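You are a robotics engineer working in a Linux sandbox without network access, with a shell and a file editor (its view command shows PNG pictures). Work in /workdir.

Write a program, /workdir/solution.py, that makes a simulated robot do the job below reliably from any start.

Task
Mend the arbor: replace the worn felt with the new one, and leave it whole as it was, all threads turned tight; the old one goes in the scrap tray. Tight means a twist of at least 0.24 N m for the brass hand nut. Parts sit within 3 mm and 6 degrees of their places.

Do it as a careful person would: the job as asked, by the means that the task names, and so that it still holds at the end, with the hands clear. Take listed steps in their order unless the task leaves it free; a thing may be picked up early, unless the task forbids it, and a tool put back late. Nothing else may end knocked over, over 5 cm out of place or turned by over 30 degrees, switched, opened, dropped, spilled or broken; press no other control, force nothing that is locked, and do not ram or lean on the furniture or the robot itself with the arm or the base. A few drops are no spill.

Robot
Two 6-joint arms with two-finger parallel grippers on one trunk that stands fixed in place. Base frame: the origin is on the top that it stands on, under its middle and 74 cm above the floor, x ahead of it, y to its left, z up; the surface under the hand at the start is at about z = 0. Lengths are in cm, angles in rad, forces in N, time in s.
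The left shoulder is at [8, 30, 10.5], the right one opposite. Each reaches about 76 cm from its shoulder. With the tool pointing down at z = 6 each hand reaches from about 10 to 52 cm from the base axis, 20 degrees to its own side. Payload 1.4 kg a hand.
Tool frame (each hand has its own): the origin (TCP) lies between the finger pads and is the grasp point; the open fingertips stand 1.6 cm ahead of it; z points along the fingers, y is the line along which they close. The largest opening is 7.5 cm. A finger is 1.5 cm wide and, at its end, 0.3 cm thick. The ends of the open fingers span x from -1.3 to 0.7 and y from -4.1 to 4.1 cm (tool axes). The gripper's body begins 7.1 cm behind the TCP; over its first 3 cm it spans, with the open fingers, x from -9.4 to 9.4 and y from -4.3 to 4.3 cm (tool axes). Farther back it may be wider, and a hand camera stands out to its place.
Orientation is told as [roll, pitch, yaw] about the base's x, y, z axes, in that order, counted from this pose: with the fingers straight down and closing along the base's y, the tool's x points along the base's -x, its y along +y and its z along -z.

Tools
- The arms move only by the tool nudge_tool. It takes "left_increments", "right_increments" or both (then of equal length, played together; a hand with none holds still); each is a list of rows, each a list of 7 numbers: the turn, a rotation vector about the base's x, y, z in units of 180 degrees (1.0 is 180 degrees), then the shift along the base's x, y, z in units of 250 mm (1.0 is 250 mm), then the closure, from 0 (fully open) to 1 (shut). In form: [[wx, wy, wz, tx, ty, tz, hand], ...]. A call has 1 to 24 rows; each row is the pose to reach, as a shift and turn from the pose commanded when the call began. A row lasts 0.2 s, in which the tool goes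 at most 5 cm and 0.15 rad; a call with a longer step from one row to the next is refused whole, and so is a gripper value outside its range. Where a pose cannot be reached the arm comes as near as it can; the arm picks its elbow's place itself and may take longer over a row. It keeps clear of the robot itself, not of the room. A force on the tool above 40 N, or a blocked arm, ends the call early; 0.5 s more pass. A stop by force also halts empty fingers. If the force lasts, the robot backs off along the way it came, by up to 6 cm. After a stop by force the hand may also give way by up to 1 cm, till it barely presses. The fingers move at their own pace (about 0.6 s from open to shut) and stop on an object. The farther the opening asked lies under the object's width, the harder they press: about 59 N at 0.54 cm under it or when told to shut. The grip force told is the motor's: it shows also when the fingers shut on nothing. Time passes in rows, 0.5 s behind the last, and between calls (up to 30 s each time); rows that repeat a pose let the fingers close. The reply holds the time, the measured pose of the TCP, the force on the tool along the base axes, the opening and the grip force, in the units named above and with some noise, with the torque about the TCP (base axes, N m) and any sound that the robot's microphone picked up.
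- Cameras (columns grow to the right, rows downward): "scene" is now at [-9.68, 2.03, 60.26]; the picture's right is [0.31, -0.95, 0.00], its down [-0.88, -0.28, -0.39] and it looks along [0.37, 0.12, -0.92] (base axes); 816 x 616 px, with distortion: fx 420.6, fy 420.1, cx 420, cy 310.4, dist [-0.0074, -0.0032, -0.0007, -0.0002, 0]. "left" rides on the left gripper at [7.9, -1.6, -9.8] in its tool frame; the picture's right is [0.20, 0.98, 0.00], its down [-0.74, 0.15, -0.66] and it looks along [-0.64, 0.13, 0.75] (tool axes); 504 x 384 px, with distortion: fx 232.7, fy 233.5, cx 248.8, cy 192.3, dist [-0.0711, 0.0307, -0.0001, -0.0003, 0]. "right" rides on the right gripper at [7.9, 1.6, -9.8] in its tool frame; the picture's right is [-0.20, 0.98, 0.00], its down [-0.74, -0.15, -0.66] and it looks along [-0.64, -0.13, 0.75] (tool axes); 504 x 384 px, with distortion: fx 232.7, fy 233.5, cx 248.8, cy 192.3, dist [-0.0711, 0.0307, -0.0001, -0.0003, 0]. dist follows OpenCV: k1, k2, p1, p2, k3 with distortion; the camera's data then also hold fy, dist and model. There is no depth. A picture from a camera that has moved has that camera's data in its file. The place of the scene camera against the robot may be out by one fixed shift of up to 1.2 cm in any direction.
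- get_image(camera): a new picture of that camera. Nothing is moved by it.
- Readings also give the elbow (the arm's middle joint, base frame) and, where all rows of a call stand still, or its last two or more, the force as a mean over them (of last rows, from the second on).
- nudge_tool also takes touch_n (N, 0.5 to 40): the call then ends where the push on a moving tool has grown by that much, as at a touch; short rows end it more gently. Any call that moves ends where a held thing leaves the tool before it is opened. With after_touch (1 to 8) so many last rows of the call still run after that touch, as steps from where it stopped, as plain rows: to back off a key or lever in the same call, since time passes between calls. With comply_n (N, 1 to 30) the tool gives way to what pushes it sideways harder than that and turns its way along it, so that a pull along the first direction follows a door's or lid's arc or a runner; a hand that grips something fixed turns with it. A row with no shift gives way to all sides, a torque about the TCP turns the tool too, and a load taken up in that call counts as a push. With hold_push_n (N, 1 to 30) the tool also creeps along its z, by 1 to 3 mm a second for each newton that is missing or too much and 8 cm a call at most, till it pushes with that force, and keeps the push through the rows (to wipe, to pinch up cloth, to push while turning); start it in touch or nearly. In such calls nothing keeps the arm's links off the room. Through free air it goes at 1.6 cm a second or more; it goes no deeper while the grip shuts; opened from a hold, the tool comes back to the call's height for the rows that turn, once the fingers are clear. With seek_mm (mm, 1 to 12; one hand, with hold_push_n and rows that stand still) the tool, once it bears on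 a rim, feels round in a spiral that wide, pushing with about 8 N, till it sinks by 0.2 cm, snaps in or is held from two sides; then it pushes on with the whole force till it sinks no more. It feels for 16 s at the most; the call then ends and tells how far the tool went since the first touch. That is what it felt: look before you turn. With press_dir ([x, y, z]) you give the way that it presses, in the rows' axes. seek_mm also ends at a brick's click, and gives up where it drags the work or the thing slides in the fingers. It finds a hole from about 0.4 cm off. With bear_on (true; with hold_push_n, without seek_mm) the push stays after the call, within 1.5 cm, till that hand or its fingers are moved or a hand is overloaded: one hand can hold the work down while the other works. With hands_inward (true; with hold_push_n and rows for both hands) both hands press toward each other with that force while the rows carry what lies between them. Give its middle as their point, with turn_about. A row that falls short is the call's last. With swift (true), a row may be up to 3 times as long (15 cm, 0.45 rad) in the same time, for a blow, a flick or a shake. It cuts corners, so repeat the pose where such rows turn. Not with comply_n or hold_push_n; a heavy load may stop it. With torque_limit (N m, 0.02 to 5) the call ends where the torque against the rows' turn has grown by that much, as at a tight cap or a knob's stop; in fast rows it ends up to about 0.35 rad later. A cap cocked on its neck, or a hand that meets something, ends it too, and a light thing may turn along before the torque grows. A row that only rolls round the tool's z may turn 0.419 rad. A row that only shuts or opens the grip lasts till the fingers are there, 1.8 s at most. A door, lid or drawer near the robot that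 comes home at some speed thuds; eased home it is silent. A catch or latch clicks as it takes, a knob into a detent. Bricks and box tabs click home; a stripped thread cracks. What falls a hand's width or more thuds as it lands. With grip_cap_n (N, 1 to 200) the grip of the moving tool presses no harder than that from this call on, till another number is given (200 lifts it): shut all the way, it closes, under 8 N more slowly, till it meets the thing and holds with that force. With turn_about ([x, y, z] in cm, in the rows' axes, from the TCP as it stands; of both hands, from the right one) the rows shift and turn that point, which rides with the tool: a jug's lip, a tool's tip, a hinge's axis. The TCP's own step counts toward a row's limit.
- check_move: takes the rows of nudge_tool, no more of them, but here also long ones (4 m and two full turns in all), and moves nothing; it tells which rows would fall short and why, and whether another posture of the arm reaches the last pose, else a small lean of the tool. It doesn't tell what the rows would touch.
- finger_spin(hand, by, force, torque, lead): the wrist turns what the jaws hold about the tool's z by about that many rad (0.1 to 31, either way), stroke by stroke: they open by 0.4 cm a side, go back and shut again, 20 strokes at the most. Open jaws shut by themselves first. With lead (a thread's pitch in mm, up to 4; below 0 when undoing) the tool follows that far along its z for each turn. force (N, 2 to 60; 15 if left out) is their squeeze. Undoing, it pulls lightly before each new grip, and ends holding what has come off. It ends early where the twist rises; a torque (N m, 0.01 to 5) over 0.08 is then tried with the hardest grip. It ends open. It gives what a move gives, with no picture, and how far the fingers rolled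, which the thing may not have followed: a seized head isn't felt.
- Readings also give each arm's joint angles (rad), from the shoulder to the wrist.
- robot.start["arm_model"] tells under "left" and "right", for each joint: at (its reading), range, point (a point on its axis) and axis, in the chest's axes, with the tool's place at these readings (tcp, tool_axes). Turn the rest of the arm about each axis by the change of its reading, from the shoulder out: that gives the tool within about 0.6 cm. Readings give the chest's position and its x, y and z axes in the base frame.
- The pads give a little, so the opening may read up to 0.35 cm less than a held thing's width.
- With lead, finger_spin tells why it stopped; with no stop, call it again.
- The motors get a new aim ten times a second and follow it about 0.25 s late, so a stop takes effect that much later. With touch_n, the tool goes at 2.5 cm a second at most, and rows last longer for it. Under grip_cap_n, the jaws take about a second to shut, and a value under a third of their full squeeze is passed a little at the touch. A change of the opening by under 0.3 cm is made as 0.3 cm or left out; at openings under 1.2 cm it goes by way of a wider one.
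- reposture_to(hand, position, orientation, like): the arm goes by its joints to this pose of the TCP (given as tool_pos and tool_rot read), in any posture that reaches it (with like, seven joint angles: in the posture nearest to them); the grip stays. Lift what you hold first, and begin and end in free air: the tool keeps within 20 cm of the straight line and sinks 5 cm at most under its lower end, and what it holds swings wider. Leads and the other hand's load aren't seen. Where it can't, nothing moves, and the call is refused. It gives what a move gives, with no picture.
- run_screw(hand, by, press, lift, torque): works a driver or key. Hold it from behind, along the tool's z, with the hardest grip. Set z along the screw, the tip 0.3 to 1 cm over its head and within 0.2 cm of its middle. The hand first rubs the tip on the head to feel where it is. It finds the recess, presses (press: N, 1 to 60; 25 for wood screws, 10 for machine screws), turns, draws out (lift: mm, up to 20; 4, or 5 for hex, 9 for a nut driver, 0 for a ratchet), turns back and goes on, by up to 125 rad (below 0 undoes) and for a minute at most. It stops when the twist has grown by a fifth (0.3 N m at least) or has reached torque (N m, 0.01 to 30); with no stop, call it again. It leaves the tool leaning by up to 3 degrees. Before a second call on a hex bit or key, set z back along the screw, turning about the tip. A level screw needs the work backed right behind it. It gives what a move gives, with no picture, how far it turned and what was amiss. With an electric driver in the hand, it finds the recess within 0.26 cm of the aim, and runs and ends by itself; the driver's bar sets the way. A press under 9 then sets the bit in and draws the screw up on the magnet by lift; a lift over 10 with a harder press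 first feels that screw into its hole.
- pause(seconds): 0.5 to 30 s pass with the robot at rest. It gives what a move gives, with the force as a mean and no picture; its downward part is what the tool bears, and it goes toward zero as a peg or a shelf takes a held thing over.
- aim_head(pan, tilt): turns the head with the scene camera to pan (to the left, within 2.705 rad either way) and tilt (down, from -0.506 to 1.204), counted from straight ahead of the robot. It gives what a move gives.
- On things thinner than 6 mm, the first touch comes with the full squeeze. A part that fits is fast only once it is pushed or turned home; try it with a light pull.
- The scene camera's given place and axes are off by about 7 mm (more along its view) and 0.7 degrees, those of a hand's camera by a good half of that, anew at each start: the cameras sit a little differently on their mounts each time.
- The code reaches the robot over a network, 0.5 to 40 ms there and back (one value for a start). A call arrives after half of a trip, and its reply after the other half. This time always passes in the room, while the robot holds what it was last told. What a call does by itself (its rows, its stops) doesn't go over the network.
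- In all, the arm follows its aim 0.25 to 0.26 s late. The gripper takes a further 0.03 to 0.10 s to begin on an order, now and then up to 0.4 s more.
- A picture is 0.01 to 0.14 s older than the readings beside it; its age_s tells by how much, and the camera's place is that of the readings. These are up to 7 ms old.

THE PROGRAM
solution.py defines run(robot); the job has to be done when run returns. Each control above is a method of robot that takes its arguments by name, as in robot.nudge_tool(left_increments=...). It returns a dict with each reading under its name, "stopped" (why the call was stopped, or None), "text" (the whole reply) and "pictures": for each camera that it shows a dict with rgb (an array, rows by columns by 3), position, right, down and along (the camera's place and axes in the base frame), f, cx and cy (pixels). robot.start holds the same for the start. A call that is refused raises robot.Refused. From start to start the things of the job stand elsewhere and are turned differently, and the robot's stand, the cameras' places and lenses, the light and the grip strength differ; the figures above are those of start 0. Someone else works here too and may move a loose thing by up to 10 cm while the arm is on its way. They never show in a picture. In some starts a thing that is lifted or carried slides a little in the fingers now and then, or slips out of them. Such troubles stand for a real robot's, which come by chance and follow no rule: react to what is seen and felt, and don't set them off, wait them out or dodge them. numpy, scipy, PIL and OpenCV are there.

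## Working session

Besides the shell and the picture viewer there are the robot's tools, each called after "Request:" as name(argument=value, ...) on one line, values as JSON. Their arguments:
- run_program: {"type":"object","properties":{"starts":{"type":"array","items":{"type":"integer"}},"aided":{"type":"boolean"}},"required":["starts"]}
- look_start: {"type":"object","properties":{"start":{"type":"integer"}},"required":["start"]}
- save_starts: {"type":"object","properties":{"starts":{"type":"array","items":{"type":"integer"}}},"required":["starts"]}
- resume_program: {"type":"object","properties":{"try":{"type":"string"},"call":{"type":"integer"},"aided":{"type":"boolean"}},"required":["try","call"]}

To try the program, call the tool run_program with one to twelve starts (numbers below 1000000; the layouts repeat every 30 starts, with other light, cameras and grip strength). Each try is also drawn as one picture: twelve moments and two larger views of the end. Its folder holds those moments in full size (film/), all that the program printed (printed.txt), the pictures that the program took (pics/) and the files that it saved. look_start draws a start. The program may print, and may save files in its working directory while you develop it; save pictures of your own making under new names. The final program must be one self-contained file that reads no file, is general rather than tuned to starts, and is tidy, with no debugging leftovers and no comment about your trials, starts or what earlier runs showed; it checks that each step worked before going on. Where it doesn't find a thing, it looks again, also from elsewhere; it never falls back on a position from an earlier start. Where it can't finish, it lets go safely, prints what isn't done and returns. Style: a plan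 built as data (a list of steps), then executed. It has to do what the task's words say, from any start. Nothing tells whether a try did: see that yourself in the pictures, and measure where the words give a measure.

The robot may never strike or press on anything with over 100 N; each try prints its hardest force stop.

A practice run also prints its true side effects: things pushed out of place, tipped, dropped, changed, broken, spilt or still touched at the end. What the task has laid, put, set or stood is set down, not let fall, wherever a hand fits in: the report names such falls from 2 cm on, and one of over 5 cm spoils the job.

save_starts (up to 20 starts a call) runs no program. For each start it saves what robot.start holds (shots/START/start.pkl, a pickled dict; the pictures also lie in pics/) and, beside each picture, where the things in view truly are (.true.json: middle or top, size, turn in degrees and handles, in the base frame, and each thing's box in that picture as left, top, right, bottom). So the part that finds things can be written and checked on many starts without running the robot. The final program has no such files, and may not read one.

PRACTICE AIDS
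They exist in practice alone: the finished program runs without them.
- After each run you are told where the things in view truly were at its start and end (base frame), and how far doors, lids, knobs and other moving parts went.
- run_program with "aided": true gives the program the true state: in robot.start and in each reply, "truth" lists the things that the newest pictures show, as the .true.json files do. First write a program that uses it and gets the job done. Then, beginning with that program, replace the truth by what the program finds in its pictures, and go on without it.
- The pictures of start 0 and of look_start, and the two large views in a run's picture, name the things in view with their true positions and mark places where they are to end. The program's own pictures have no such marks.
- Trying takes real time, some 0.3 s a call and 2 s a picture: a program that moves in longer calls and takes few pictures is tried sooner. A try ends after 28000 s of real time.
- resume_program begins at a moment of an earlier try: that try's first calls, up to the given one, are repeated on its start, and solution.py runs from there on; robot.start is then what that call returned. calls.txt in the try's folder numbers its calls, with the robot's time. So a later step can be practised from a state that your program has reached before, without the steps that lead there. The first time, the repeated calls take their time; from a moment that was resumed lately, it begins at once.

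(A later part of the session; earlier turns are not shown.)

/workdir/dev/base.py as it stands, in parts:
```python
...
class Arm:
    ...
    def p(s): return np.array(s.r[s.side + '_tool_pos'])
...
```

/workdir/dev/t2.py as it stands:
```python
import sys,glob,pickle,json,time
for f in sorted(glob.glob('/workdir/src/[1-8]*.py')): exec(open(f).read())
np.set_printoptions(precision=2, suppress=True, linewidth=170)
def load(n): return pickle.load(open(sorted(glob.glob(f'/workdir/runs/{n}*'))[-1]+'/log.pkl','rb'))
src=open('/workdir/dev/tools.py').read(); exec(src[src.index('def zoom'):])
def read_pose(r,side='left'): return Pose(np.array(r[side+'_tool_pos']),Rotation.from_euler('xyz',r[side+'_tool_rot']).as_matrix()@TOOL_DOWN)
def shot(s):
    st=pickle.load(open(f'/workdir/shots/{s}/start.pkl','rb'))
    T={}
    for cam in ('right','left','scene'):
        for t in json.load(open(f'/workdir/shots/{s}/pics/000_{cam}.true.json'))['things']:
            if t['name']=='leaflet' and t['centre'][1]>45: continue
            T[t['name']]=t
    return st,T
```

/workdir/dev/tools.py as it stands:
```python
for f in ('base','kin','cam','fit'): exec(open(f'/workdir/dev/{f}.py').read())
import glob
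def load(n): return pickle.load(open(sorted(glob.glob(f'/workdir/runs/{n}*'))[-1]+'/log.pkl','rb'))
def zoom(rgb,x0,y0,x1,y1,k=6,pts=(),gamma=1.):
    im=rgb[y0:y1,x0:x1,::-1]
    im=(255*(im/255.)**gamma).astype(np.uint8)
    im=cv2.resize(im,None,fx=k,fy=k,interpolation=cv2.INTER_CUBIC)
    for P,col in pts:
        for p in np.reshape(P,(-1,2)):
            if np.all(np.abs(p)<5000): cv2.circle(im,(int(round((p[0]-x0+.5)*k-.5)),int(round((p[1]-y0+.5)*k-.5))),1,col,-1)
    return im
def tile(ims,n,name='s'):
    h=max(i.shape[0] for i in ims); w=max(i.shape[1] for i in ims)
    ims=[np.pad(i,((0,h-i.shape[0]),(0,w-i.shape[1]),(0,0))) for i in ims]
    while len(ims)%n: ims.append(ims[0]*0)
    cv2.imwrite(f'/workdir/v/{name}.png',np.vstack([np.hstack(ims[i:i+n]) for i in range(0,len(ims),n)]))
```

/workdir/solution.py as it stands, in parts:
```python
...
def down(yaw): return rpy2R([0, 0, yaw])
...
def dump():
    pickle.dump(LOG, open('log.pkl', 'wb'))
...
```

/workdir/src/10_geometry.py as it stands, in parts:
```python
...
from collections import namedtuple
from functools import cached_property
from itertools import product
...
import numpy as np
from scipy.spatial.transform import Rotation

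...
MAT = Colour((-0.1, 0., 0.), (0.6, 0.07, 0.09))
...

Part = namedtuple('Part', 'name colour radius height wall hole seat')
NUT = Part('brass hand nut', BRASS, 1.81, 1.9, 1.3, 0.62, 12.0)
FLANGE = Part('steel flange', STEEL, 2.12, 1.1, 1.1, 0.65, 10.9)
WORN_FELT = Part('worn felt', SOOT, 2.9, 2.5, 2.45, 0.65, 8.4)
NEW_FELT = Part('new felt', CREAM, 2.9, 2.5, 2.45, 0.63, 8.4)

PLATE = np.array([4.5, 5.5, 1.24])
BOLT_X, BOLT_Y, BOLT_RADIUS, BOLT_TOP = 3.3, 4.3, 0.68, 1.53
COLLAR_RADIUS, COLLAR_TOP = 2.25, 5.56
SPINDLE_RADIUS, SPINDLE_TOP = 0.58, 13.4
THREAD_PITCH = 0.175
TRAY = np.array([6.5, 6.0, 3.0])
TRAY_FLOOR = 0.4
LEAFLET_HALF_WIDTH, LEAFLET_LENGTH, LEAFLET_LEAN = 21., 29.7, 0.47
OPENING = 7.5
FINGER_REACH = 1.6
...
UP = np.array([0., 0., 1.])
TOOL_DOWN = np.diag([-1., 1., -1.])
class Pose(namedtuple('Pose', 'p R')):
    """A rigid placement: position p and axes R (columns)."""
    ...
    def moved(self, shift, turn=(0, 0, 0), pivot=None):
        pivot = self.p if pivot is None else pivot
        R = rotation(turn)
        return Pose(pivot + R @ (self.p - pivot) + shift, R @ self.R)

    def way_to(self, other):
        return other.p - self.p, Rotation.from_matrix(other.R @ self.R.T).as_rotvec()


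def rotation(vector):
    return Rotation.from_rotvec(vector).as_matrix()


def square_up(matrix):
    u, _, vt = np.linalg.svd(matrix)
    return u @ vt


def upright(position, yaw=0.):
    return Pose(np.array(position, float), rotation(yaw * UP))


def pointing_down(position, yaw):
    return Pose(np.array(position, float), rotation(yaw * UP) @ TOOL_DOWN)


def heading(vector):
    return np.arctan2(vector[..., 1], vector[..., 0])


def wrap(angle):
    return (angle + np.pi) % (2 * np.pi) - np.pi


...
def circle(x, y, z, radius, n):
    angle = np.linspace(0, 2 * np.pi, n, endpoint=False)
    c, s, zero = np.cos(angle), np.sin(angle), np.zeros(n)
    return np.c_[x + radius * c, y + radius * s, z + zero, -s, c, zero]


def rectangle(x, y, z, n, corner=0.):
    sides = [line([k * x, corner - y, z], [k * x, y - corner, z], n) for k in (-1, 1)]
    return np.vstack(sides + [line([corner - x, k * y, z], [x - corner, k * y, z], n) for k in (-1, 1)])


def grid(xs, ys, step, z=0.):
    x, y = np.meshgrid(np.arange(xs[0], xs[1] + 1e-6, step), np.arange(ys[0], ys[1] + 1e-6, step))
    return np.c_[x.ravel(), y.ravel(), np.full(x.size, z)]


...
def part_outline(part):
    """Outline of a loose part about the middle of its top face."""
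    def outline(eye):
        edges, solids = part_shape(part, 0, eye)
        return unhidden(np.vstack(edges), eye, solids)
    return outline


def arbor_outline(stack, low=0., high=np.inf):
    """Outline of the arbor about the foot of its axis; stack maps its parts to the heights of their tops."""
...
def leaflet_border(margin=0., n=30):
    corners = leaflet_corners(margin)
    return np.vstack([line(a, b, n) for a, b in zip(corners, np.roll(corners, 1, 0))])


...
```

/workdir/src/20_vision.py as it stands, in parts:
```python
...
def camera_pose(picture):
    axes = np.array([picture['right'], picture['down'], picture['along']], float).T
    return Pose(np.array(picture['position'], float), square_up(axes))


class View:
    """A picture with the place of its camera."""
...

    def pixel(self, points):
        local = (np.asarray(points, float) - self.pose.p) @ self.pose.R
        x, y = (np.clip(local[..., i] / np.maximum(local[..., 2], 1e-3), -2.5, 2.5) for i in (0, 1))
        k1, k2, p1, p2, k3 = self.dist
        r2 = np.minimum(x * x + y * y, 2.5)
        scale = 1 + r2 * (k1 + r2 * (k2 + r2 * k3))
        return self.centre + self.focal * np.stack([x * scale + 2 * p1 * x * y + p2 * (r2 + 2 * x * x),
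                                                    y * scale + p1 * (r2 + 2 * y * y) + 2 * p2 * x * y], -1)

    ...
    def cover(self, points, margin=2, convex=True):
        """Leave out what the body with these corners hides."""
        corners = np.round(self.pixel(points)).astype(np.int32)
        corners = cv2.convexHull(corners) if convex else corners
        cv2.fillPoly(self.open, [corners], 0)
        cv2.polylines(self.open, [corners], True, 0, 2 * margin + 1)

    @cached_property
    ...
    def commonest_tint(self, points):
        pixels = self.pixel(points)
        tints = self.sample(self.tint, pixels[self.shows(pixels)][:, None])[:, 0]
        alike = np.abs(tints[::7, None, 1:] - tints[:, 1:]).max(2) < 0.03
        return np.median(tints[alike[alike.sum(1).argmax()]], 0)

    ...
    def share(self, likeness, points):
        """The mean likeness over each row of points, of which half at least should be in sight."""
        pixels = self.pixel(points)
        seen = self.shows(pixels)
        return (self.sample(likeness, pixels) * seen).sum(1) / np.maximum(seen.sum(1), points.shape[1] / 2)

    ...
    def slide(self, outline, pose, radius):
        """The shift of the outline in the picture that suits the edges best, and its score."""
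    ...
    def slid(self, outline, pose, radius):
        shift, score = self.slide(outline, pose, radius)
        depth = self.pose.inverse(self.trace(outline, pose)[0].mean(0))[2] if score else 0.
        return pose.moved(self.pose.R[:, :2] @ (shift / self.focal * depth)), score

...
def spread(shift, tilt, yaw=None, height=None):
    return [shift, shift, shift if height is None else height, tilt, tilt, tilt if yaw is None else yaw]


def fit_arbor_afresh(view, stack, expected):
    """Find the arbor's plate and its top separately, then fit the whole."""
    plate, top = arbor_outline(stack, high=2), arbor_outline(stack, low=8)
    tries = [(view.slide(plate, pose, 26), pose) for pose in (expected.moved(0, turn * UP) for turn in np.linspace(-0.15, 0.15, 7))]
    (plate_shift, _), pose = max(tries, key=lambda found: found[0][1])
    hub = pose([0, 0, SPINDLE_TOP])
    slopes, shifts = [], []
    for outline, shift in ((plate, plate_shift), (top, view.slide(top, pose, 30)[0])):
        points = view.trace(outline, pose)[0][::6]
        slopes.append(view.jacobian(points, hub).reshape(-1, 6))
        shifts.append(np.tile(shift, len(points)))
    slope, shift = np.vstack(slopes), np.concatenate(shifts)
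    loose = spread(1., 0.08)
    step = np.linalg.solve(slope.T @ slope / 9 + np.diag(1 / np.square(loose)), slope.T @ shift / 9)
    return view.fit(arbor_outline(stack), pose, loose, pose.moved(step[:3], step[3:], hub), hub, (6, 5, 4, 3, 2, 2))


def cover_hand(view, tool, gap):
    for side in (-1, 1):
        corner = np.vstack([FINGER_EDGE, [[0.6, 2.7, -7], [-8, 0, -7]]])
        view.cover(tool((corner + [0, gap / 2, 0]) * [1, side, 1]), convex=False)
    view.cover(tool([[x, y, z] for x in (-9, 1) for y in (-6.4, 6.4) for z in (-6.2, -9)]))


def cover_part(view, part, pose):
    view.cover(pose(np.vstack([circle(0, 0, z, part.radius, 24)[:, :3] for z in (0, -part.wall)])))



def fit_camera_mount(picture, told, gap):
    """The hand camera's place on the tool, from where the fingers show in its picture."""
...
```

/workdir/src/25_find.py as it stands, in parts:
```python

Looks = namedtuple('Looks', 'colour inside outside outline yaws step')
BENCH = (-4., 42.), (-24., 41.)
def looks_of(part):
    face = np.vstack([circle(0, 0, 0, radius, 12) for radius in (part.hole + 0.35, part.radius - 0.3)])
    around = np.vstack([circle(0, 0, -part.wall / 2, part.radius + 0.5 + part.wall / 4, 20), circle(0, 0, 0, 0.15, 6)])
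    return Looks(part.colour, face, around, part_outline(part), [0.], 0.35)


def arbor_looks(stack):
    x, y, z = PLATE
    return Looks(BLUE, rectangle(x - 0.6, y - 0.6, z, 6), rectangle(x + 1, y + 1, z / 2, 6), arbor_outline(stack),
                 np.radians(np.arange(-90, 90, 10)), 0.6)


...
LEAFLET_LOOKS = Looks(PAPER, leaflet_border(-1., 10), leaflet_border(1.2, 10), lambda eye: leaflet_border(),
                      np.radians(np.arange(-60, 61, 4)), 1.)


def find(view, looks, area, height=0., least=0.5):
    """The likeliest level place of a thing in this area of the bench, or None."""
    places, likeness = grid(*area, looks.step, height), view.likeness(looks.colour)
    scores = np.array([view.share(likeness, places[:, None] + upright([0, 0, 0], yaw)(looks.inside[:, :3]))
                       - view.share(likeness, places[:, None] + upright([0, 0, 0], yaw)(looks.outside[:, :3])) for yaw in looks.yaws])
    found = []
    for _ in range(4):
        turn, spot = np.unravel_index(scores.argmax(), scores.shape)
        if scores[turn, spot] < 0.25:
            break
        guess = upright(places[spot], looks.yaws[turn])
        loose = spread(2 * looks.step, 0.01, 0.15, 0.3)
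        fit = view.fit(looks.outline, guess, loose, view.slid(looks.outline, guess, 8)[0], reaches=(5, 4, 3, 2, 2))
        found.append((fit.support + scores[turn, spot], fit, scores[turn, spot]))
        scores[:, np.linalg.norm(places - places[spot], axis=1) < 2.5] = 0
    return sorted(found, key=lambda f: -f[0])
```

```bash
cd /workdir; python3 - <<'E'
s=open('src/25_find.py').read()
s=s[:s.index('def find(')]+'''def likely_places(view, looks, area, height=0.):
    """Level poses in this area of the bench at which the picture has the thing's colour, the best first."""
    places, likeness = grid(*area, looks.step, height), view.likeness(looks.colour)
    scores = np.zeros((len(looks.yaws), len(places)))
    for score, yaw in zip(scores, looks.yaws):
        for sign, points in ((1, looks.inside), (-1, looks.outside)):
            score += sign * view.share(likeness, places[:, None] + upright([0, 0, 0], yaw)(points[:, :3]))
    for _ in range(4):
        turn, spot = np.unravel_index(scores.argmax(), scores.shape)
        if scores[turn, spot] > 0.3:
            yield upright(places[spot], looks.yaws[turn]), scores[turn, spot]
        scores[:, np.linalg.norm(places - places[spot], axis=1) < 2.5] = 0


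def find(view, looks, area, height=0.):
    """The pose of a thing in this area of the bench, or None."""
    best, best_score = None, 0.
    for guess, score in likely_places(view, looks, area, height):
        start = view.slid(looks.outline, guess, 8)[0]
        fit = view.fit(looks.outline, guess, spread(2 * looks.step, 0.01, 0.15, 0.3), start, reaches=(5, 4, 3, 2, 2))
        if fit.support > looks.least and fit.support + score > best_score:
            best, best_score = fit.pose, fit.support + score
    return best


def around(place, reach):
    return tuple((middle - reach, middle + reach) for middle in place[:2])
'''
s=s.replace("'colour inside outside outline yaws step'","'colour inside outside outline yaws step least'")
s=s.replace("[0.], 0.35)","[0.], 0.35, 0.6)").replace("np.radians(np.arange(-90, 90, 10)), 0.6)","np.radians(np.arange(-90, 90, 10)), 0.6, 0.55)").replace("np.radians(np.arange(-60, 61, 4)), 1.)","np.radians(np.arange(-60, 61, 4)), 1., 0.4)")
s=s.replace("    around = np.vstack([circle","    beside = np.vstack([circle").replace("face, around, part","face, beside, part")
open('src/25_find.py','w').write(s)
E
cat > src/30_arm.py <<'E'


# ---------------------------------------------------------------- the left arm

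class Trouble(Exception):
    """Something did not go as it should."""


class Chain:
    """Kinematics of the arm, for many postures at once."""

    def __init__(self, start):
        model = start['arm_model']['left']
        chest = Pose(np.array(start['chest position']), np.array(start['chest axes']).T)
        self.used = np.linalg.norm(model['axis'], axis=1) > 0.5
        self.rest = np.array(model['at'])[self.used]
        self.low, self.high = np.array(model['range'])[self.used].T
        self.points = chest(model['point'])[self.used]
        axes = np.array(model['axis'])[self.used] @ chest.R.T
        self.axes = axes / np.linalg.norm(axes, axis=1, keepdims=True)
        self.tool = chest @ Pose(np.array(model['tcp']), square_up(np.array(model['tool_axes']).T))

    def forward(self, angles):
        """The tool's places and axes, and how they change with each joint."""
        shift, R = np.zeros((len(angles), 3)), np.tile(np.eye(3), (len(angles), 1, 1))
        points, axes = [], []
        for point, axis, angle in zip(self.points, self.axes, (angles - self.rest).T):
            points.append(R @ point + shift)
            axes.append(R @ axis)
            R = R @ rotation(angle[:, None] * axis)
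            shift = points[-1] - R @ point
        places = R @ self.tool.p + shift
        slopes = np.concatenate([np.cross(axes, places - points), axes], 2).transpose(1, 2, 0)
        return places, R @ self.tool.R, slopes

    def misfit(self, angles, places, axes):
        now, now_axes, slopes = self.forward(angles)
        return np.c_[places - now, Rotation.from_matrix(axes @ now_axes.transpose(0, 2, 1)).as_rotvec()], slopes

    def bearing(self, places):
        return heading(places - self.points[0])

    def inverse(self, places, axes):
        """Joint angles for tool poses that point about downward, and whether they meet them."""
        bearing = self.bearing(places)
        angles = np.tile(self.rest, (len(places), 1))
        angles[:, 0], angles[:, 5] = -bearing, wrap(heading(-axes[:, :, 0]) - bearing)
        weight = np.repeat([1., 20.], 3)
        for _ in range(30):
            error, slopes = self.misfit(angles, places, axes)
            error, slopes = error * weight, slopes * weight[:, None]
            if np.abs(error).max() < 1e-3:
                break
            across = slopes.transpose(0, 2, 1)
            step = np.linalg.solve(across @ slopes + 0.1 * np.eye(6), across @ error[..., None])[..., 0]
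            angles += step / np.maximum(1, np.abs(step).max(1, keepdims=True) / 0.5)
        return angles, np.abs(error).max(1) < 0.02


class Hand:
    """The left hand. Its poses are true ones: sightings of the arbor teach it how its readings are off."""
    DOUBT = np.r_[np.radians([1.5, 1.5, 1.5, 2.5, 2.5, 2.5]), 1.3, 1.3, 0.6]
    NOISE = np.repeat([0.08, 0.005], 3)
    ROWS = 21

    def __init__(self, robot):
        self.robot, self.chain = robot, Chain(robot.start)
        self.joint_offsets, self.base_offset, self.sightings = np.zeros(6), np.zeros(3), []
        self.take(robot.start)
        self.closure, self.mat = 1 - min(1, self.gap / OPENING), None
        self.told_mount = self.mount = self.read.inverse @ camera_pose(robot.start['pictures']['left'])

    def take(self, reply):
        self.read = Pose(np.array(reply['left_tool_pos']), Rotation.from_euler('xyz', reply['left_tool_rot']).as_matrix() @ TOOL_DOWN)
        self.gap, self.force, self.moment = reply['left_finger_gap'], np.array(reply['left_force']), np.array(reply['left_moment'])

    @property
    def joints(self):
        return self.chain.inverse(self.read.p[None], self.read.R[None])[0]

    @property
    def tool(self):
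        places, axes, _ = self.chain.forward(self.joints + self.joint_offsets)
        return Pose(places[0] + self.base_offset, axes[0])

    def joints_for(self, places, axes):
        """The joint readings at these poses, and whether they are within reach."""
        angles, met = self.chain.inverse(places - self.base_offset, axes)
        angles -= self.joint_offsets
        return angles, met & np.all((angles > self.chain.low + 0.01) & (angles < self.chain.high - 0.01), 1)

    def as_read(self, poses):
        angles, _ = self.joints_for(np.array([pose.p for pose in poses]), np.array([pose.R for pose in poses]))
        return [Pose(*pose) for pose in zip(*self.chain.forward(angles)[:2])]

    def learn(self, true_tool):
        """Refit the offsets to all sightings, with this one of where the tool is now."""
        self.sightings.append((self.joints[0], *true_tool))
        angles, places, axes = (np.array(column) for column in zip(*self.sightings))
        trust = 1 / self.NOISE / max(1, len(angles) / 6) ** 0.5
        for _ in range(3):
            offsets = np.r_[self.joint_offsets, self.base_offset]
            error, slopes = self.chain.misfit(angles + self.joint_offsets, places - self.base_offset, axes)
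            slopes = np.concatenate([slopes, np.tile(np.eye(6, 3), (len(angles), 1, 1))], 2)
            matrix = np.vstack([*(slopes * trust[:, None]), np.diag(1 / self.DOUBT)])
            offsets += np.linalg.lstsq(matrix, np.r_[(error * trust).ravel(), -offsets / self.DOUBT], rcond=None)[0]
            self.joint_offsets, self.base_offset = offsets[:6], offsets[6:]

    def picture(self):
        picture = self.robot.get_image(camera='left')['pictures']['left']
        self.read = camera_pose(picture) @ self.told_mount.inverse
        return picture

    def look(self):
        """A new view from the hand, without what the hand itself hides."""
        view = View(self.picture(), self.tool @ self.mount, self.mat)
        cover_hand(view, self.tool, self.gap)
        return view

    def rows(self, origin, readings):
        ways = (origin.way_to(reading) for reading in readings)
        return [[*map(float, turn / np.pi), *map(float, shift / 25), float(self.closure)] for shift, turn in ways]

    def can_follow(self, poses):
        rows = self.rows(self.read, self.as_read(poses))
        return 'fall short' not in self.robot.check_move(left_increments=rows)['text']

    def send(self, rows, **options):
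        reply = self.robot.nudge_tool(left_increments=rows, **options)
        self.take(reply)
        if 'left the tool' in reply['text']:
            raise Trouble('the part slipped out of the fingers')
        return reply['stopped']

    def follow(self, poses, origin=None, pace=3., settle=0, **options):
        """Go through the poses in straight lines, at so many cm a row, as if from the origin. Returns why it stopped early."""
        path = [self.tool if origin is None else origin]
        for pose in poses:
            start, (shift, turn) = path[-1], path[-1].way_to(pose)
            count = int(np.ceil(max(np.linalg.norm(shift) / pace, np.linalg.norm(turn) / 0.14, 1e-6)))
            path += [start.moved(shift * k / count, turn * k / count) for k in range(1, count + 1)]
        readings = self.as_read(path)
        for first in range(0, len(path) - 1, self.ROWS):
            rows = self.rows(readings[first], readings[first + 1:first + 1 + self.ROWS])
            stopped = self.send(rows + rows[-1:] * settle, **options)
            if stopped:
                return stopped
        return None

    def go(self, *poses, **options):
        stopped = self.follow(poses, **options)
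        if stopped:
            raise Trouble(f'the arm was stopped ({stopped})')

    def rise(self, height, **options):
        self.go(self.tool.moved(height * UP), **options)

    def shut(self, force):
        self.closure = 1.
        self.send(self.rows(self.read, [self.read]), grip_cap_n=force)

    def open(self, gap=OPENING):
        self.closure = 1 - min(1, gap / OPENING)
        self.send(self.rows(self.read, [self.read]))
E
cat > src/40_route.py <<'E'


# ---------------------------------------------------------------- keeping clear

Solid = namedtuple('Solid', 'pose half rounding')
MARGIN = 1.5
TRAVEL_HEIGHTS = 7.5, 17.2
ROLL_LIMIT, ROLL_LEVER = 1.9, 5.


def post(place, low, high, radius):
    return Solid(upright([*place[:2], (low + high) / 2]), np.array([0, 0, (high - low) / 2]), radius)


def box(pose, middle, half):
    return Solid(pose @ upright(middle), np.array(half, float), 0.)


def distance(solid, points):
    out = np.abs(solid.pose.inverse(points)) - solid.half
    beside = np.linalg.norm(np.maximum(out[..., :2], 0), axis=-1) + np.minimum(out[..., :2].max(-1), 0)
    return np.maximum(beside - solid.rounding, out[..., 2])


def hand_shape(gap):
    """Points on the fingers, the gripper's body and the camera, in the tool frame."""
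    points = []
    for z in (1.6, 0.8, 0., -1.2, -2.7, -4., -5.2):
        far = np.interp(z, [-6.4, -2.7, 1.6], [-9.4, -4.4, -0.7])
        thick = np.interp(z, [-5.4, -1.2, 1.6], [2.5, 0.75, 0.3])
        points += [[x, side * (gap / 2 + y), z] for x in np.linspace(far, 0.6, 3) for y in (0, thick) for side in (-1, 1)]
    half = max(5., gap / 2 + 2.6)
    points += [[x, y, -6.4] for x in np.linspace(-9.4, 0.8, 6) for y in np.linspace(-half, half, 7)]
    points += list(rectangle(5.1, half, -10, 5)[:, :3] - [4.3, 0, 0])
    points += [[8.8 + x, -1.8 + y, -10.8 + z] for x, y, z in product((-6, -4, -2, 0, 2), (-2, 0, 2), (-2, 2))]
    return np.array(points)


class Router:
    """Ways for the upright hand among solids. A station is x, y, z and the tool's roll against the arm's bearing."""

    def __init__(self, hand, shape, solids):
        self.hand, self.shape, self.solids = hand, shape, solids

    def axes(self, stations):
        return rotation((self.hand.chain.bearing(stations[:, :3]) + stations[:, 3])[:, None] * UP) @ TOOL_DOWN

    def poses(self, stations):
        return [Pose(*pose) for pose in zip(stations[:, :3], self.axes(stations))]

    def station(self, pose):
        return np.r_[pose.p, wrap(heading(-pose.R[:, 0]) - self.hand.chain.bearing(pose.p))]

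    def reachable(self, stations):
        return self.hand.joints_for(stations[:, :3], self.axes(stations))[1]

    def clearance(self, stations):
        points = stations[:, None, :3] + self.shape @ self.axes(stations).transpose(0, 2, 1)
        return np.min([distance(solid, points).min(1) for solid in self.solids], 0)

    @staticmethod
    def apart(a, b):
        return np.linalg.norm((a - b) * [1, 1, 1, ROLL_LEVER], axis=-1)

    def between(self, a, b, step):
        return np.linspace(a, b, 2 + int(self.apart(a, b) / step))[1:]

    def route(self, goal):
        """Poses along a short clear way to the goal, or None. Near its ends the way may be as tight as they are."""
        ends = np.array([self.station(self.hand.tool), goal])
        tight = self.clearance(ends) - 0.15

        def passable(a, b):
            stations = self.between(a, b, 1.)
            from_ends = self.apart(stations[:, None], ends)
            needed = np.minimum(MARGIN, (tight + 0.05 * from_ends).min(1))
            return np.all(self.clearance(stations) >= needed) and np.all(self.reachable(stations) | (from_ends[:, 0] < 3))

        low, high = TRAVEL_HEIGHTS
        box_low, box_high = [*ends[:, :2].min(0) - 9, low, -ROLL_LIMIT], [*ends[:, :2].max(0) + 9, high, ROLL_LIMIT]
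        above = [[*end[:2], z, end[3]] for end in ends for z in np.linspace(low, high, 7)]
        nodes = np.vstack([above, np.random.default_rng(0).uniform(box_low, box_high, (300, 4))])
        nodes = np.vstack([ends, nodes[self.reachable(nodes) & (self.clearance(nodes) >= min(MARGIN, tight.max()))]])
        cost, passed = self.apart(nodes[:, None], nodes) + 1, set()
        for _ in range(600):
            before = dijkstra(cost, indices=1, return_predecessors=True)[1]
            if before[0] < 0:
                break
            way = [0]
            while way[-1] != 1:
                way.append(before[way[-1]])
            legs = list(zip(way, way[1:]))
            blocked = next((leg for leg in legs if leg not in passed and not passable(*nodes[list(leg)])), None)
            if blocked is None:
                return self.poses(np.vstack([self.between(nodes[a], nodes[b], 3.) for a, b in legs]))
            passed.update(legs[:legs.index(blocked)])
            cost[blocked] = cost[blocked[::-1]] = 0
        return None
E
sed -i 's/^from scipy.spatial.transform import Rotation/from scipy.sparse.csgraph import dijkstra\nfrom scipy.spatial.transform import Rotation/' src/10_geometry.py
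cat > dev/a6.py <<'E'
exec(open('dev/t2.py').read())
D=pickle.load(open('dev/sweep.pkl','rb'))
class R: pass
for s in (3,6,11,15,27):
    st=pickle.load(open(f'runs/009_start{s}/log.pkl','rb'))[0][1]; r=R(); r.start=st
    h=Hand(r); E=[e for e in D[s][1]]
    out=[]
    for e in E:
        h.read=Pose(*e[0]); d,w=h.tool.way_to(Pose(*e[1]))
        if e[2]>.7:
            out.append(np.r_[d,np.degrees(w)])
            if len(out)<=9: h.learn(Pose(*e[1]))
    print(s,np.degrees(h.joint_offsets),h.base_offset); print(np.array(out)[[0,1,2,5,6,9,11,12,13,14]].T)
t=time.time()
rt=Router(h,hand_shape(7.5),[post([19,7],0,13.9,3)])
for xy in ((19,7),(15,-10),(26,-.5),(14,19),(20,22),(1,15),(28,29)):
    S=np.array([[*xy,z,roll] for z in np.arange(2,20,.25) for roll in (-1.8,-.9,0,.9,1.8)]); ok=rt.reachable(S).reshape(-1,5)
    print(xy,[S[::5,2][ok[:,k]].max() if ok[:,k].any() else None for k in range(5)])
print(time.time()-t)
E
python3 dev/a6.py
```

```text
3 [-1.31  0.01 -0.52 -2.32 -0.26  1.26] [-1.97 -0.23 -0.08]
[[-0.92 -0.09 -0.12 -0.09 -0.09  0.04  0.11  0.13  0.26 -0.09]
 [-1.01 -0.12 -0.04  0.04  0.02  0.09  0.11 -0.12 -0.19 -0.02]
 [-0.06 -0.   -0.01  0.13  0.11 -0.03 -0.03  0.09  0.07 -0.05]
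 [-2.47  0.02 -0.19 -0.25 -0.43  0.11  0.05  0.15  0.02  0.1 ]
 [-0.97 -0.41 -0.21 -0.01 -0.22  0.08 -0.07 -0.34 -0.34  0.09]
 [ 2.74  0.23 -0.12 -0.37 -0.38  0.08  0.09 -0.27  0.03 -0.08]]
6 [-0.49  0.83  0.26  1.7   0.42 -2.87] [ 0.29 -0.02  0.2 ]
[[ 0.49 -0.03 -0.14 -0.03 -0.14  0.11  0.19  0.06  0.23  0.1 ]
 [ 0.86 -0.02  0.01  0.05  0.03 -0.01  0.01 -0.22 -0.27 -0.27]
 [-0.09 -0.06  0.02  0.08  0.09  0.01 -0.1   0.1  -0.14  0.08]
 [ 2.65  0.34 -0.05 -0.49 -0.47  0.02  0.17 -0.23 -0.45 -0.13]
 [ 1.09 -0.08 -0.12  0.15 -0.28  0.02  0.15 -0.13 -0.12 -0.15]
 [-2.29  0.15 -0.17 -0.19 -0.21  0.06 -0.07 -0.24 -0.12 -0.27]]
11 [-0.43 -0.38  0.75  2.33 -2.52 -2.45] [ 1.23 -0.25 -0.25]
[[ 0.37  0.05  0.03 -0.14 -0.1   0.04 -0.05  0.03  0.07 -0.02]
 [ 0.73  0.02 -0.08 -0.06 -0.13  0.16  0.03  0.05  0.1   0.08]
 [-0.19 -0.04 -0.01  0.12  0.18 -0.05  0.07  0.17  0.2  -0.25]
 [ 1.11 -0.04 -0.11 -0.25 -0.24  0.11  0.03 -0.2  -0.23  0.08]
 [ 3.52 -0.01  0.06  0.08 -0.11  0.03  0.04 -0.23 -0.26 -0.09]
 [-1.85  0.18 -0.14 -0.32 -0.12  0.14  0.19 -0.29 -0.09 -0.14]]
15 [ 0.67 -0.52  0.61  2.06 -0.65 -2.34] [ 1.23 -0.04 -0.17]
[[ 0.44  0.06  0.08 -0.11 -0.11  0.07 -0.03 -0.07 -0.1  -0.18]
 [ 0.84  0.05  0.03 -0.02 -0.1   0.08 -0.06  0.02  0.08 -0.03]
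 [-0.   -0.03  0.01  0.05  0.11 -0.01  0.05  0.11 -0.06  0.16]
 [ 1.64  0.   -0.16 -0.19 -0.11  0.02  0.04 -0.19 -1.11 -0.14]
 [ 1.5   0.13  0.21  0.15 -0.06 -0.1   0.03 -0.17 -0.47 -0.19]
 [-2.91  0.12 -0.04 -0.19 -0.23  0.12  0.06 -0.19 -0.29 -0.18]]
27 [ 0.66  1.04  0.15  1.04  1.6  -0.31] [0.52 0.22 0.23]
[[ 0.56 -0.07 -0.11 -0.02 -0.04  0.09  0.04 -0.14  0.01 -0.07]
 [ 0.6   0.08  0.11 -0.03  0.05  0.01 -0.05 -0.15 -0.14 -0.13]
 [-0.17 -0.03 -0.02  0.11  0.09  0.01 -0.08  0.11  0.06  0.08]
 [ 2.75  0.1   0.08 -0.18 -0.2   0.09 -0.05 -0.26 -0.36 -0.24]
 [-0.31 -0.09  0.   -0.01 -0.24  0.03  0.09 -0.25 -0.21 -0.28]
 [-0.93  0.33 -0.3  -0.4  -0.25  0.06 -0.15 -0.16 -0.23  0.05]]
(19, 7) [np.float64(18.25), np.float64(18.25), np.float64(18.0), np.float64(18.25), np.float64(18.25)]
(15, -10) [np.float64(14.5), np.float64(11.75), np.float64(10.5), np.float64(12.0), np.float64(14.5)]
(26, -0.5) [np.float64(16.75), np.float64(15.0), np.float64(14.25), np.float64(15.25), np.float64(16.75)]
(14, 19) [np.float64(14.75), np.float64(16.5), np.float64(16.75), np.float64(16.25), np.float64(14.5)]
(20, 22) [np.float64(15.75), np.float64(17.25), np.float64(17.5), np.float64(17.0), np.float64(15.75)]
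(1, 15) [np.float64(16.0), np.float64(17.25), np.float64(17.75), np.float64(17.25), np.float64(16.0)]
(28, 29) [np.float64(17.75), np.float64(18.25), np.float64(18.25), np.float64(18.25), np.float64(17.75)]
0.06777834892272949
```

```bash
cd /workdir; python3 - <<'E'
s=open('src/20_vision.py').read()
s=s.replace('''        corners = np.round(self.pixel(points)).astype(np.int32)
        corners = cv2.convexHull(corners) if convex else corners
        cv2.fillPoly(self.open, [corners], 0)
        cv2.polylines(self.open, [corners], True, 0, 2 * margin + 1)
''','''        corners = np.round(self.pixel(points[self.pose.inverse(points)[:, 2] > 0.5])).astype(np.int32)
        if len(corners) > 2:
            corners = cv2.convexHull(corners) if convex else corners
            cv2.fillPoly(self.open, [corners], 0)
            cv2.polylines(self.open, [corners], True, 0, 2 * margin + 1)
''')
s=s.replace("view.slide(plate, pose, 26), pose) for pose in (expected.moved(0, turn * UP) for turn in np.linspace(-0.15, 0.15, 7))]","view.slide(plate, pose, 14), pose) for pose in (expected.moved(0, turn * UP) for turn in np.linspace(-0.15, 0.15, 7))]")
open('src/20_vision.py','w').write(s)
s=open('src/10_geometry.py').read()
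s=s.replace("'name colour radius height wall hole seat'","'name colour radius height wall hole seat grip_depth'")
s=s.replace("0.62, 12.0)","0.62, 12.0, 1.45)").replace("0.65, 10.9)","0.65, 10.9, 0.85)").replace("0.65, 8.4)","0.65, 8.4, 1.8)").replace("0.63, 8.4)","0.63, 8.4, 1.8)")
s=s.replace('''def heading(''','''def levelled(pose, height=0.):
    return upright([*pose.p[:2], height], heading(pose.R[:, 0]))


def heading(''')
open('src/10_geometry.py','w').write(s)
E
cat > src/50_job.py <<'E'


# ---------------------------------------------------------------- the job

GRIP_X = -0.15
GRIP_FORCE = 25
HOVER = 16.8
STROKE = 2.9


def grasp_of(depth):
    """A part's top face in the tool frame, with the fingertips so far down its side."""
    return Pose(np.array([GRIP_X, 0, FINGER_REACH - depth]), TOOL_DOWN)


class Job:
    def __init__(self, robot):
        self.robot, self.hand = robot, Hand(robot)
        self.arbor = self.tray = self.leaflet = self.bare_mat = None
        self.stack = {part: part.seat + part.height for part in (WORN_FELT, FLANGE, NUT)}
        self.loose = {}
        self.held = self.grasp = None

    # ------------------------------------------------------------ looking

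    def overview(self):
        view = View(self.robot.get_image(camera='scene')['pictures']['scene'])
        view.mat = view.commonest_tint(grid((0, 28), (-20, 28), 0.7))
        return view

    def cover_fixtures(self, view):
        view.cover(self.leaflet(leaflet_border(n=40)[:, :3]))
        view.cover(self.arbor(np.vstack([circle(0, 0, z, COLLAR_RADIUS, 12)[:, :3] for z in (2, NEW_FELT.seat)])))
        for part, top in self.stack.items():
            cover_part(view, part, self.arbor @ upright(top * UP))
        return view

    def survey(self):
        view = self.overview()
        self.arbor = levelled(find(view, arbor_looks(self.stack), BENCH))
        self.tray = levelled(find(view, TRAY_LOOKS, BENCH))
        self.leaflet = levelled(find(view, LEAFLET_LOOKS, BENCH))
        self.loose[NEW_FELT] = find(self.cover_fixtures(view), looks_of(NEW_FELT), BENCH, NEW_FELT.height).p
        self.map_mat(view)

    def map_mat(self, view):
        places = grid(*BENCH, 1.5)
        patch = np.vstack([circle(0, 0, 0, radius, 8 * radius)[:, :3] for radius in (1, 2, 3, 4)])
        self.bare_mat = places[view.share(view.likeness(MAT), places[:, None] + patch) > 0.9]

    def calibrate(self):
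        """Learn where the camera sits on the hand, and how the arm's readings are off, from above the arbor."""
        hand = self.hand
        hand.open()
        toward_shoulder = (hand.chain.points[0] - self.arbor.p) * [1, 1, 0]
        self.travel([*self.arbor.p[:2] + 4 * toward_shoulder[:2] / np.linalg.norm(toward_shoulder), HOVER, 0])
        fit = fit_camera_mount(hand.picture(), hand.told_mount, hand.gap)
        hand.mount = fit.pose
        view = hand.look()
        hand.mat = view.mat = view.commonest_tint(self.bare_mat)
        plate = arbor_looks(self.stack)._replace(yaws=[heading(self.arbor.R[:, 0])])
        fits = [fit_arbor_afresh(view, self.stack, guess) for guess, _ in likely_places(view, plate, around(self.arbor.p, 5))]
        fit = max(fits, key=lambda fit: fit.support)
        hand.learn(self.arbor @ fit.pose.inverse @ hand.tool)
        for roll in (1.4, -1.4):
            self.travel([*self.arbor.p[:2], HOVER, roll])
            self.sight_arbor()

    def sight_arbor(self, view=None):
        """The arbor's pose as the hand sees it from where it is."""
        hand, outline = self.hand, arbor_outline(self.stack)
        view = view or hand.look()
        if self.held:
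            cover_part(view, self.held, hand.tool @ self.grasp)
        start = view.slid(outline, self.arbor, 5)[0]
        fit = view.fit(outline, self.arbor, spread(0.15, 0.006), start, hand.tool.p)
        if fit.support < 0.55:
            raise Trouble('the arbor does not look as it should')
        true_tool = self.arbor @ fit.pose.inverse @ hand.tool
        if not self.held:
            hand.learn(true_tool)
        return hand.tool @ true_tool.inverse @ self.arbor

    def check_grasp(self, view):
        """See how the held part lies in the fingers."""
        tool, outline = self.hand.tool, part_outline(self.held)
        local = view.from_pose(tool.inverse @ view.pose)
        start = local.slid(outline, self.grasp, 10)[0]
        fit = local.fit(outline, self.grasp, [0.3, 0.02, 0.15, 0.01, 0.05, 0.01], start)
        if fit.support > 0.5:
            self.grasp = fit.pose
        return fit.support

    # ------------------------------------------------------------ getting about

    def solids(self, without=None):
        x, y, z = TRAY
        solids = [box(self.arbor, [0, 0, BOLT_TOP / 2], [*PLATE[:2], BOLT_TOP / 2]),
                  post(self.arbor.p, 0, NEW_FELT.seat, 2.6), post(self.arbor.p, 0, SPINDLE_TOP, 1.2),
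                  post([0, 0], 0, 8, 5.7), post([0, 0], 0, 60, 3.5), post(self.hand.chain.points[0], 0, 20, 6.),
                  box(self.leaflet.moved(0, LEAFLET_LEAN * self.leaflet.R[:, 1]), [6, 0, LEAFLET_LENGTH / 2 - 3],
                      [7, LEAFLET_HALF_WIDTH + 0.5, LEAFLET_LENGTH / 2 + 3])]
        for side in (-1, 1):
            solids += [box(self.tray, [side * x, 0, z / 2], [0.4, y, z / 2]), box(self.tray, [0, side * y, z / 2], [x, 0.4, z / 2])]
        solids += [post(self.arbor.p, 0, top, part.radius) for part, top in self.stack.items()]
        return solids + [post(top, 0, top[2], part.radius) for part, top in self.loose.items() if part is not without]

    def router(self, gap=None, without=None):
        shape = hand_shape(self.hand.gap if gap is None else gap)
        if self.held:
            rims = [circle(0, 0, z, share * self.held.radius, 14)[:, :3] for z in (0, -self.held.height) for share in (0.5, 1)]
            shape = np.vstack([shape, self.grasp(np.vstack(rims))])
        return Router(self.hand, shape, self.solids(without))

    def travel(self, station):
        way = self.router().route(np.array(station, float))
        if way is None:
            raise Trouble('there is no clear way')
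        self.hand.go(*way, pace=3.2, settle=1)

    def landing(self, stations, router, merit=0.):
        """The best of these low stations to which the hand can come straight down."""
        above = np.c_[stations[:, :2], np.full(len(stations), TRAVEL_HEIGHTS[0]), stations[:, 3]]
        room = np.min([router.clearance(stations + share * (above - stations)) for share in np.linspace(0, 1, 4)], 0)
        merit = merit + np.minimum(room, 2.5) + 2 * np.minimum(room, 0.6) - 0.3 * np.abs(stations[:, 3])
        usable = (room > 0.1) & router.reachable(stations) & router.reachable(above)
        for best in np.flatnonzero(usable)[np.argsort(-merit[usable])][:30]:
            if self.hand.can_follow(router.poses(np.array([above[best], stations[best]]))):
                return above[best], stations[best]
        raise Trouble('the hand cannot get down there')

    def tool_for(self, top, grasp, yaw):
        """The tool pose at which a part, so grasped, stands upright with its top face here."""
        tool = pointing_down([0, 0, 0], yaw)
        R = rotation(np.cross(tool.R @ grasp.R[:, 2], UP)) @ tool.R
        return Pose(top - R @ grasp.p, R)

    def on_axis(self, arbor, top, grasp, roll):
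        yaw = self.hand.chain.bearing(self.arbor.p) + roll
        return arbor @ self.arbor.inverse @ self.tool_for(self.arbor(top * UP), grasp, yaw)

    def steer(self, aim, tolerance=0.06, tries=4):
        """Look and move until the tool is where aim() wants it."""
        for _ in range(tries):
            goal = aim()
            shift, turn = self.hand.tool.way_to(goal)
            if np.linalg.norm(shift * [1, 1, 0.6]) < tolerance and np.linalg.norm(turn[:2]) < 0.012:
                break
            self.hand.go(goal, pace=1.)
        return goal

    # ------------------------------------------------------------ taking and laying down

    def grip(self, part, grasp, force=GRIP_FORCE):
        self.hand.shut(force)
        if abs(self.hand.gap - (2 * part.radius - 0.15)) > 0.3:
            raise Trouble(f'the fingers did not close on the {part.name}')
        self.held, self.grasp = part, grasp

    def let_go(self):
        self.hand.open(2 * self.held.radius + 1.4)
        self.held = self.grasp = None

    def lift_off(self):
        del self.stack[self.held]
        tool = self.hand.tool
        self.hand.go(tool.moved((HOVER - tool.p[2]) * UP), pace=0.8)
        self.check_grasp(self.hand.look())

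    def take_off(self, part):
        hand, grasp = self.hand, grasp_of(part.grip_depth)
        hand.open()
        self.travel([*self.arbor.p[:2], HOVER, 0])
        self.steer(lambda: self.on_axis(self.sight_arbor(), self.stack[part], grasp, 0), 0.08)
        self.grip(part, grasp)
        self.lift_off()

    def pick_up(self, part):
        hand = self.hand
        hand.open()
        rolls = np.linspace(-ROLL_LIMIT, ROLL_LIMIT, 21)
        depths = np.array([part.grip_depth, 0.8])
        stations = np.array([[*self.loose[part] + (FINGER_REACH - depth) * UP, roll] for depth in depths for roll in rolls])
        above, low = self.landing(stations, self.router(without=part), np.repeat(depths, len(rolls)))
        self.travel(above)
        grasp, yaw = grasp_of(self.loose[part][2] + FINGER_REACH - low[2]), heading(-hand.tool.R[:, 0])

        def aim(height):
            found = find(hand.look(), looks_of(part), around(self.loose[part], 3), part.height)
            if found is None:
                raise Trouble(f'the {part.name} is not where it was')
            self.loose[part] = found.p
            return self.tool_for(found.p + height * UP, grasp, yaw)
        hand.go(self.steer(lambda: aim(part.grip_depth + 0.4), 0.1).moved(-(part.grip_depth + 0.4) * UP), pace=0.6)
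        self.grip(part, grasp)
        del self.loose[part]
        hand.rise(TRAVEL_HEIGHTS[0] - hand.tool.p[2], pace=1.)
        self.check_grasp(hand.look())

    def set_down(self, places, floor, merit=0.):
        hand, part = self.hand, self.held
        height = floor + part.height + self.grasp.p[2]
        rolls = np.linspace(-1.6, 1.6, 9)
        stations = np.array([[*place[:2], height, roll] for place in places for roll in rolls])
        above, low = self.landing(stations, self.router(OPENING), np.repeat(merit + np.zeros(len(places)), len(rolls)))
        self.travel(above)
        self.check_grasp(hand.look())
        top = np.array([*low[:2], floor + part.height])
        goal = self.tool_for(top, self.grasp, heading(-hand.tool.R[:, 0]))
        hand.go(goal.moved(UP), pace=1.5)
        hand.go(goal.moved(-0.15 * UP), pace=0.3)
        self.let_go()
        self.loose[part] = top
        hand.rise(TRAVEL_HEIGHTS[0] - hand.tool.p[2], pace=1.5)

    def lay_aside(self, part):
        if part is not NUT:
            self.take_off(part)
        away = np.linalg.norm(self.bare_mat - self.arbor.p, axis=1)
        self.set_down(self.bare_mat[away < 20], 0., -0.1 * away[away < 20])

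    def scrap(self, part):
        self.take_off(part)
        self.set_down([self.tray.p], TRAY_FLOOR)

    # ------------------------------------------------------------ the thread

    def turn_nut(self, angle, sink=0., step=0.14, **options):
        """Turn the held nut about its axis, following the thread."""
        start = self.hand.tool
        hub = start(self.grasp.p)
        poses = [start.moved((share * angle * THREAD_PITCH / (2 * np.pi) - sink) * UP, share * angle * UP, hub)
                 for share in np.linspace(0, 1, 1 + int(np.ceil(abs(angle) / step)))[1:]]
        stopped = self.hand.follow(poses, **options)
        turned = (start.way_to(self.hand.tool)[1][2] - angle / 2 + np.pi) % (2 * np.pi) - np.pi + angle / 2
        self.stack[NUT] = max(NUT.seat + NUT.height, self.stack[NUT] + turned * THREAD_PITCH / (2 * np.pi))
        return stopped

    def regrip_nut(self, roll, force=GRIP_FORCE):
        hand, grasp = self.hand, grasp_of(NUT.grip_depth)
        if self.held:
            self.let_go()
            now = self.router().station(hand.tool)[3]
            hand.go(*(self.on_axis(self.arbor, self.stack[NUT], grasp, between) for between in np.linspace(now, roll, 23)[1:]))
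        self.steer(lambda: self.on_axis(self.sight_arbor(), self.stack[NUT], grasp, roll), 0.12)
        self.grip(NUT, grasp, force)

    def nut_comes_off(self):
        """Pull lightly; the hand goes back if the nut stays."""
        hand, start = self.hand, self.hand.tool
        hand.rise(0.6, pace=0.2)
        if hand.tool.p[2] - start.p[2] > 0.35:
            return True
        hand.rise(-0.6, pace=0.3)
        return False

    def unscrew(self, nut):
        for stroke in range(24):
            self.regrip_nut(-STROKE / 2, 50 if stroke == 0 else GRIP_FORCE)
            self.turn_nut(STROKE)
            if self.stack[nut] - nut.height > SPINDLE_TOP - 0.6 and self.nut_comes_off():
                return self.lift_off()
        raise Trouble('the nut does not come off')

    def aim_over_spindle(self, bottom, roll):
        view = self.hand.look()
        self.check_grasp(view)
        return self.on_axis(self.sight_arbor(view), bottom + self.held.height, self.grasp, roll)

    def slip_on(self, part):
        hand = self.hand
        self.pick_up(part)
        self.travel([*self.arbor.p[:2], HOVER + 0.3, 0])
        goal = self.steer(lambda: self.aim_over_spindle(SPINDLE_TOP + 0.3, 0), 0.05, 6)
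        hand.rise(-1.0, pace=0.15)
        hand.look()
        hand.rise(part.seat - 0.1 - (hand.tool(self.grasp.p)[2] - part.height), pace=0.4)
        self.let_go()
        self.stack[part] = part.seat + part.height
        hand.rise(HOVER - hand.tool.p[2], pace=1.5)
        self.sight_arbor()
E
python3 - <<'E'
s=open('/workdir/src/20_vision.py').read()
s=s.replace('''    def pixel(self, points):''','''    def from_pose(self, pose):
        other = copy(self)
        other.pose = pose
        return other

    def pixel(self, points):''')
open('/workdir/src/20_vision.py','w').write(s)
s=open('/workdir/src/10_geometry.py').read()
s=s.replace("from functools","from copy import copy\nfrom functools")
open('/workdir/src/10_geometry.py','w').write(s)
E
cat > dev/wrap.py <<'E'


# ======== development wrapper
import pickle, time, traceback, sys
np.set_printoptions(precision=2, suppress=True, linewidth=200)
LOG, TRACE, TRUTH = [], [], {}
def say(*a):
    TRACE.append(' '.join(str(x) for x in a))
class Logged:
    def __init__(s, robot):
        s.robot, s.start, s.Refused = robot, robot.start, robot.Refused
        LOG.append(('start', {}, robot.start))
    def __getattr__(s, name):
        def call(**kw):
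            r = getattr(s.robot, name)(**kw); LOG.append((name, kw, r))
            for t in r.get('truth', []): TRUTH[t['name']] = t
            if name == 'nudge_tool':
                rows = kw['left_increments']; e = np.array(rows[-1])
                extra = [l for l in r['text'].split('\n') if not l.startswith(('right', 'left_', 'chest', 'head', 't:', 'left joints'))]
                say(' ' * DEPTH[0], '#%d' % (len(LOG) - 1), 't%.0f' % r['t'], 'n%d' % len(rows), 'd', e[3:6] * 25, 'w%.2f' % (e[2] * np.pi), '->', np.array(r['left_tool_pos']), 'yaw%.3f' % r['left_tool_rot'][2], 'F', r['left_force'], 'Mz', r['left_moment'][2], 'gap', r['left_finger_gap'], *extra)
            elif name == 'get_image':
                tr = [(t['name'][:5], t['centre'], t['tilt']) for t in r.get('truth', []) if t['name'] in ('brass hand nut', 'steel flange', 'worn felt', 'new felt')]
                if tr != LAST[0]: say(' ' * DEPTH[0], '#%d' % (len(LOG) - 1), 'pic', kw['camera'], [t for t in tr if t not in LAST[0]])
                else: say(' ' * DEPTH[0], '#%d' % (len(LOG) - 1), 'pic', kw['camera'])
                LAST[0] = tr
            elif name == 'check_move' and 'short' in r['text']: say(' ' * DEPTH[0], 'check', r['text'][:130])
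            return r
        return call
DEPTH, LAST, FITS = [0], [[]], []
def brief(x):
    if isinstance(x, Part): return x.name
    if isinstance(x, Pose): return '%s tilt%s' % (x.p, np.degrees(x.R[:2, 2]).round(1))
    if isinstance(x, (tuple, list)) and len(x) < 5: return '(' + ','.join(brief(y) for y in x) + ')'
    if isinstance(x, np.ndarray): return str(x) if x.size < 7 else 'array'
    if isinstance(x, float): return '%.2f' % x
    return str(x) if isinstance(x, (int, str, bool, np.bool_, type(None))) else '.'
def traced(cls, name, quiet):
    f = getattr(cls, name)
    def g(self, *a, **k):
        if not quiet: say(' ' * DEPTH[0] + name, *map(brief, a))
        DEPTH[0] += 1; n = len(FITS)
        try: r = f(self, *a, **k)
        except Trouble as e:
            if not getattr(e, 'said', 0): say(' ' * DEPTH[0], 'TROUBLE in', name, e, FITS[n:][-3:]); e.said = 1
            raise
        finally: DEPTH[0] -= 1
        if name == 'check_grasp': say(' ' * DEPTH[0] + ' grasp', brief(self.grasp), FITS[n:][-3:])
        elif name == 'sight_arbor': say(' ' * DEPTH[0] + ' arbor', brief(self.arbor.inverse @ r), FITS[n:][-3:], 'tool', self.hand.tool.p)
        elif r is not None: say(' ' * DEPTH[0] + name, '=', brief(r))
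        return r
    setattr(cls, name, g)
for _n, _f in list(vars(Job).items()):
    if type(_f).__name__ == 'function' and _n not in ('__init__', 'solids', 'router', 'tool_for', 'on_axis', 'cover_fixtures', 'overview', 'aim_over_spindle', 'bottom'):
        traced(Job, _n, _n in ('check_grasp', 'sight_arbor', 'steer'))
_fit = View.fit
def _logged_fit(self, outline, *a, **k):
    r = _fit(self, outline, *a, **k); FITS.append((round(r.support, 2), r.count)); SHOWN.append((len(LOG) - 1, self, outline, r)) if KEEP else None
    return r
View.fit = _logged_fit; SHOWN, KEEP = [], False
_find = find
def find(*a, **k):
    n = len(FITS); r = _find(*a, **k); say(' ' * DEPTH[0] + ' find', brief(r), FITS[n:]); return r
_run = run
def run(robot):
    t = time.time()
    try: _run(Logged(robot))
    except Exception: say(traceback.format_exc()); print(traceback.format_exc()[-700:])
    finally:
        if not KEEP:
            pickle.dump(LOG, open('log.pkl', 'wb')); open('trace.txt', 'w').write('\n'.join(TRACE) + '\n')
        print('calls', len(LOG), 'real', round(time.time() - t), 'cpu', round(time.process_time()), 'troubles', [l.strip()[:90] for l in TRACE if 'TROUBLE' in l][:6])
E
cat > dev/x1.py <<'E'


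def run(robot):
    job = Job(robot); hand = job.hand
    job.survey(); job.calibrate()
    job.unscrew(NUT); job.lay_aside(NUT); job.lay_aside(FLANGE); job.scrap(WORN_FELT)
    job.slip_on(NEW_FELT); job.slip_on(FLANGE)
    job.pick_up(NUT)
    job.travel([*job.arbor.p[:2], HOVER, STROKE / 2])
    job.steer(lambda: job.aim_over_spindle(SPINDLE_TOP + 0.3, STROKE / 2), 0.05, 6)
    hand.rise(-1.0, pace=0.15); hand.look()
    job.stack[NUT] = 14.95
    job.turn_nut(-STROKE); hand.look()
    job.nut_comes_off(); hand.look()
E
cat > dev/build.sh <<'E'
#!/bin/bash
# build.sh [experiment]: sources (+ experiment) + wrapper -> solution.py ; build.sh final: sources only
cd /workdir
if [ "$1" = final ]; then cat src/*.py > solution.py; elif [ -n "$1" ]; then cat src/[1-5]*.py dev/$1.py dev/wrap.py > solution.py; else cat src/*.py dev/wrap.py > solution.py; fi
python3 -m py_compile solution.py && wc -l solution.py; rm -rf __pycache__
E
chmod +x dev/build.sh; dev/build.sh x1
```

```text
1078 solution.py
```

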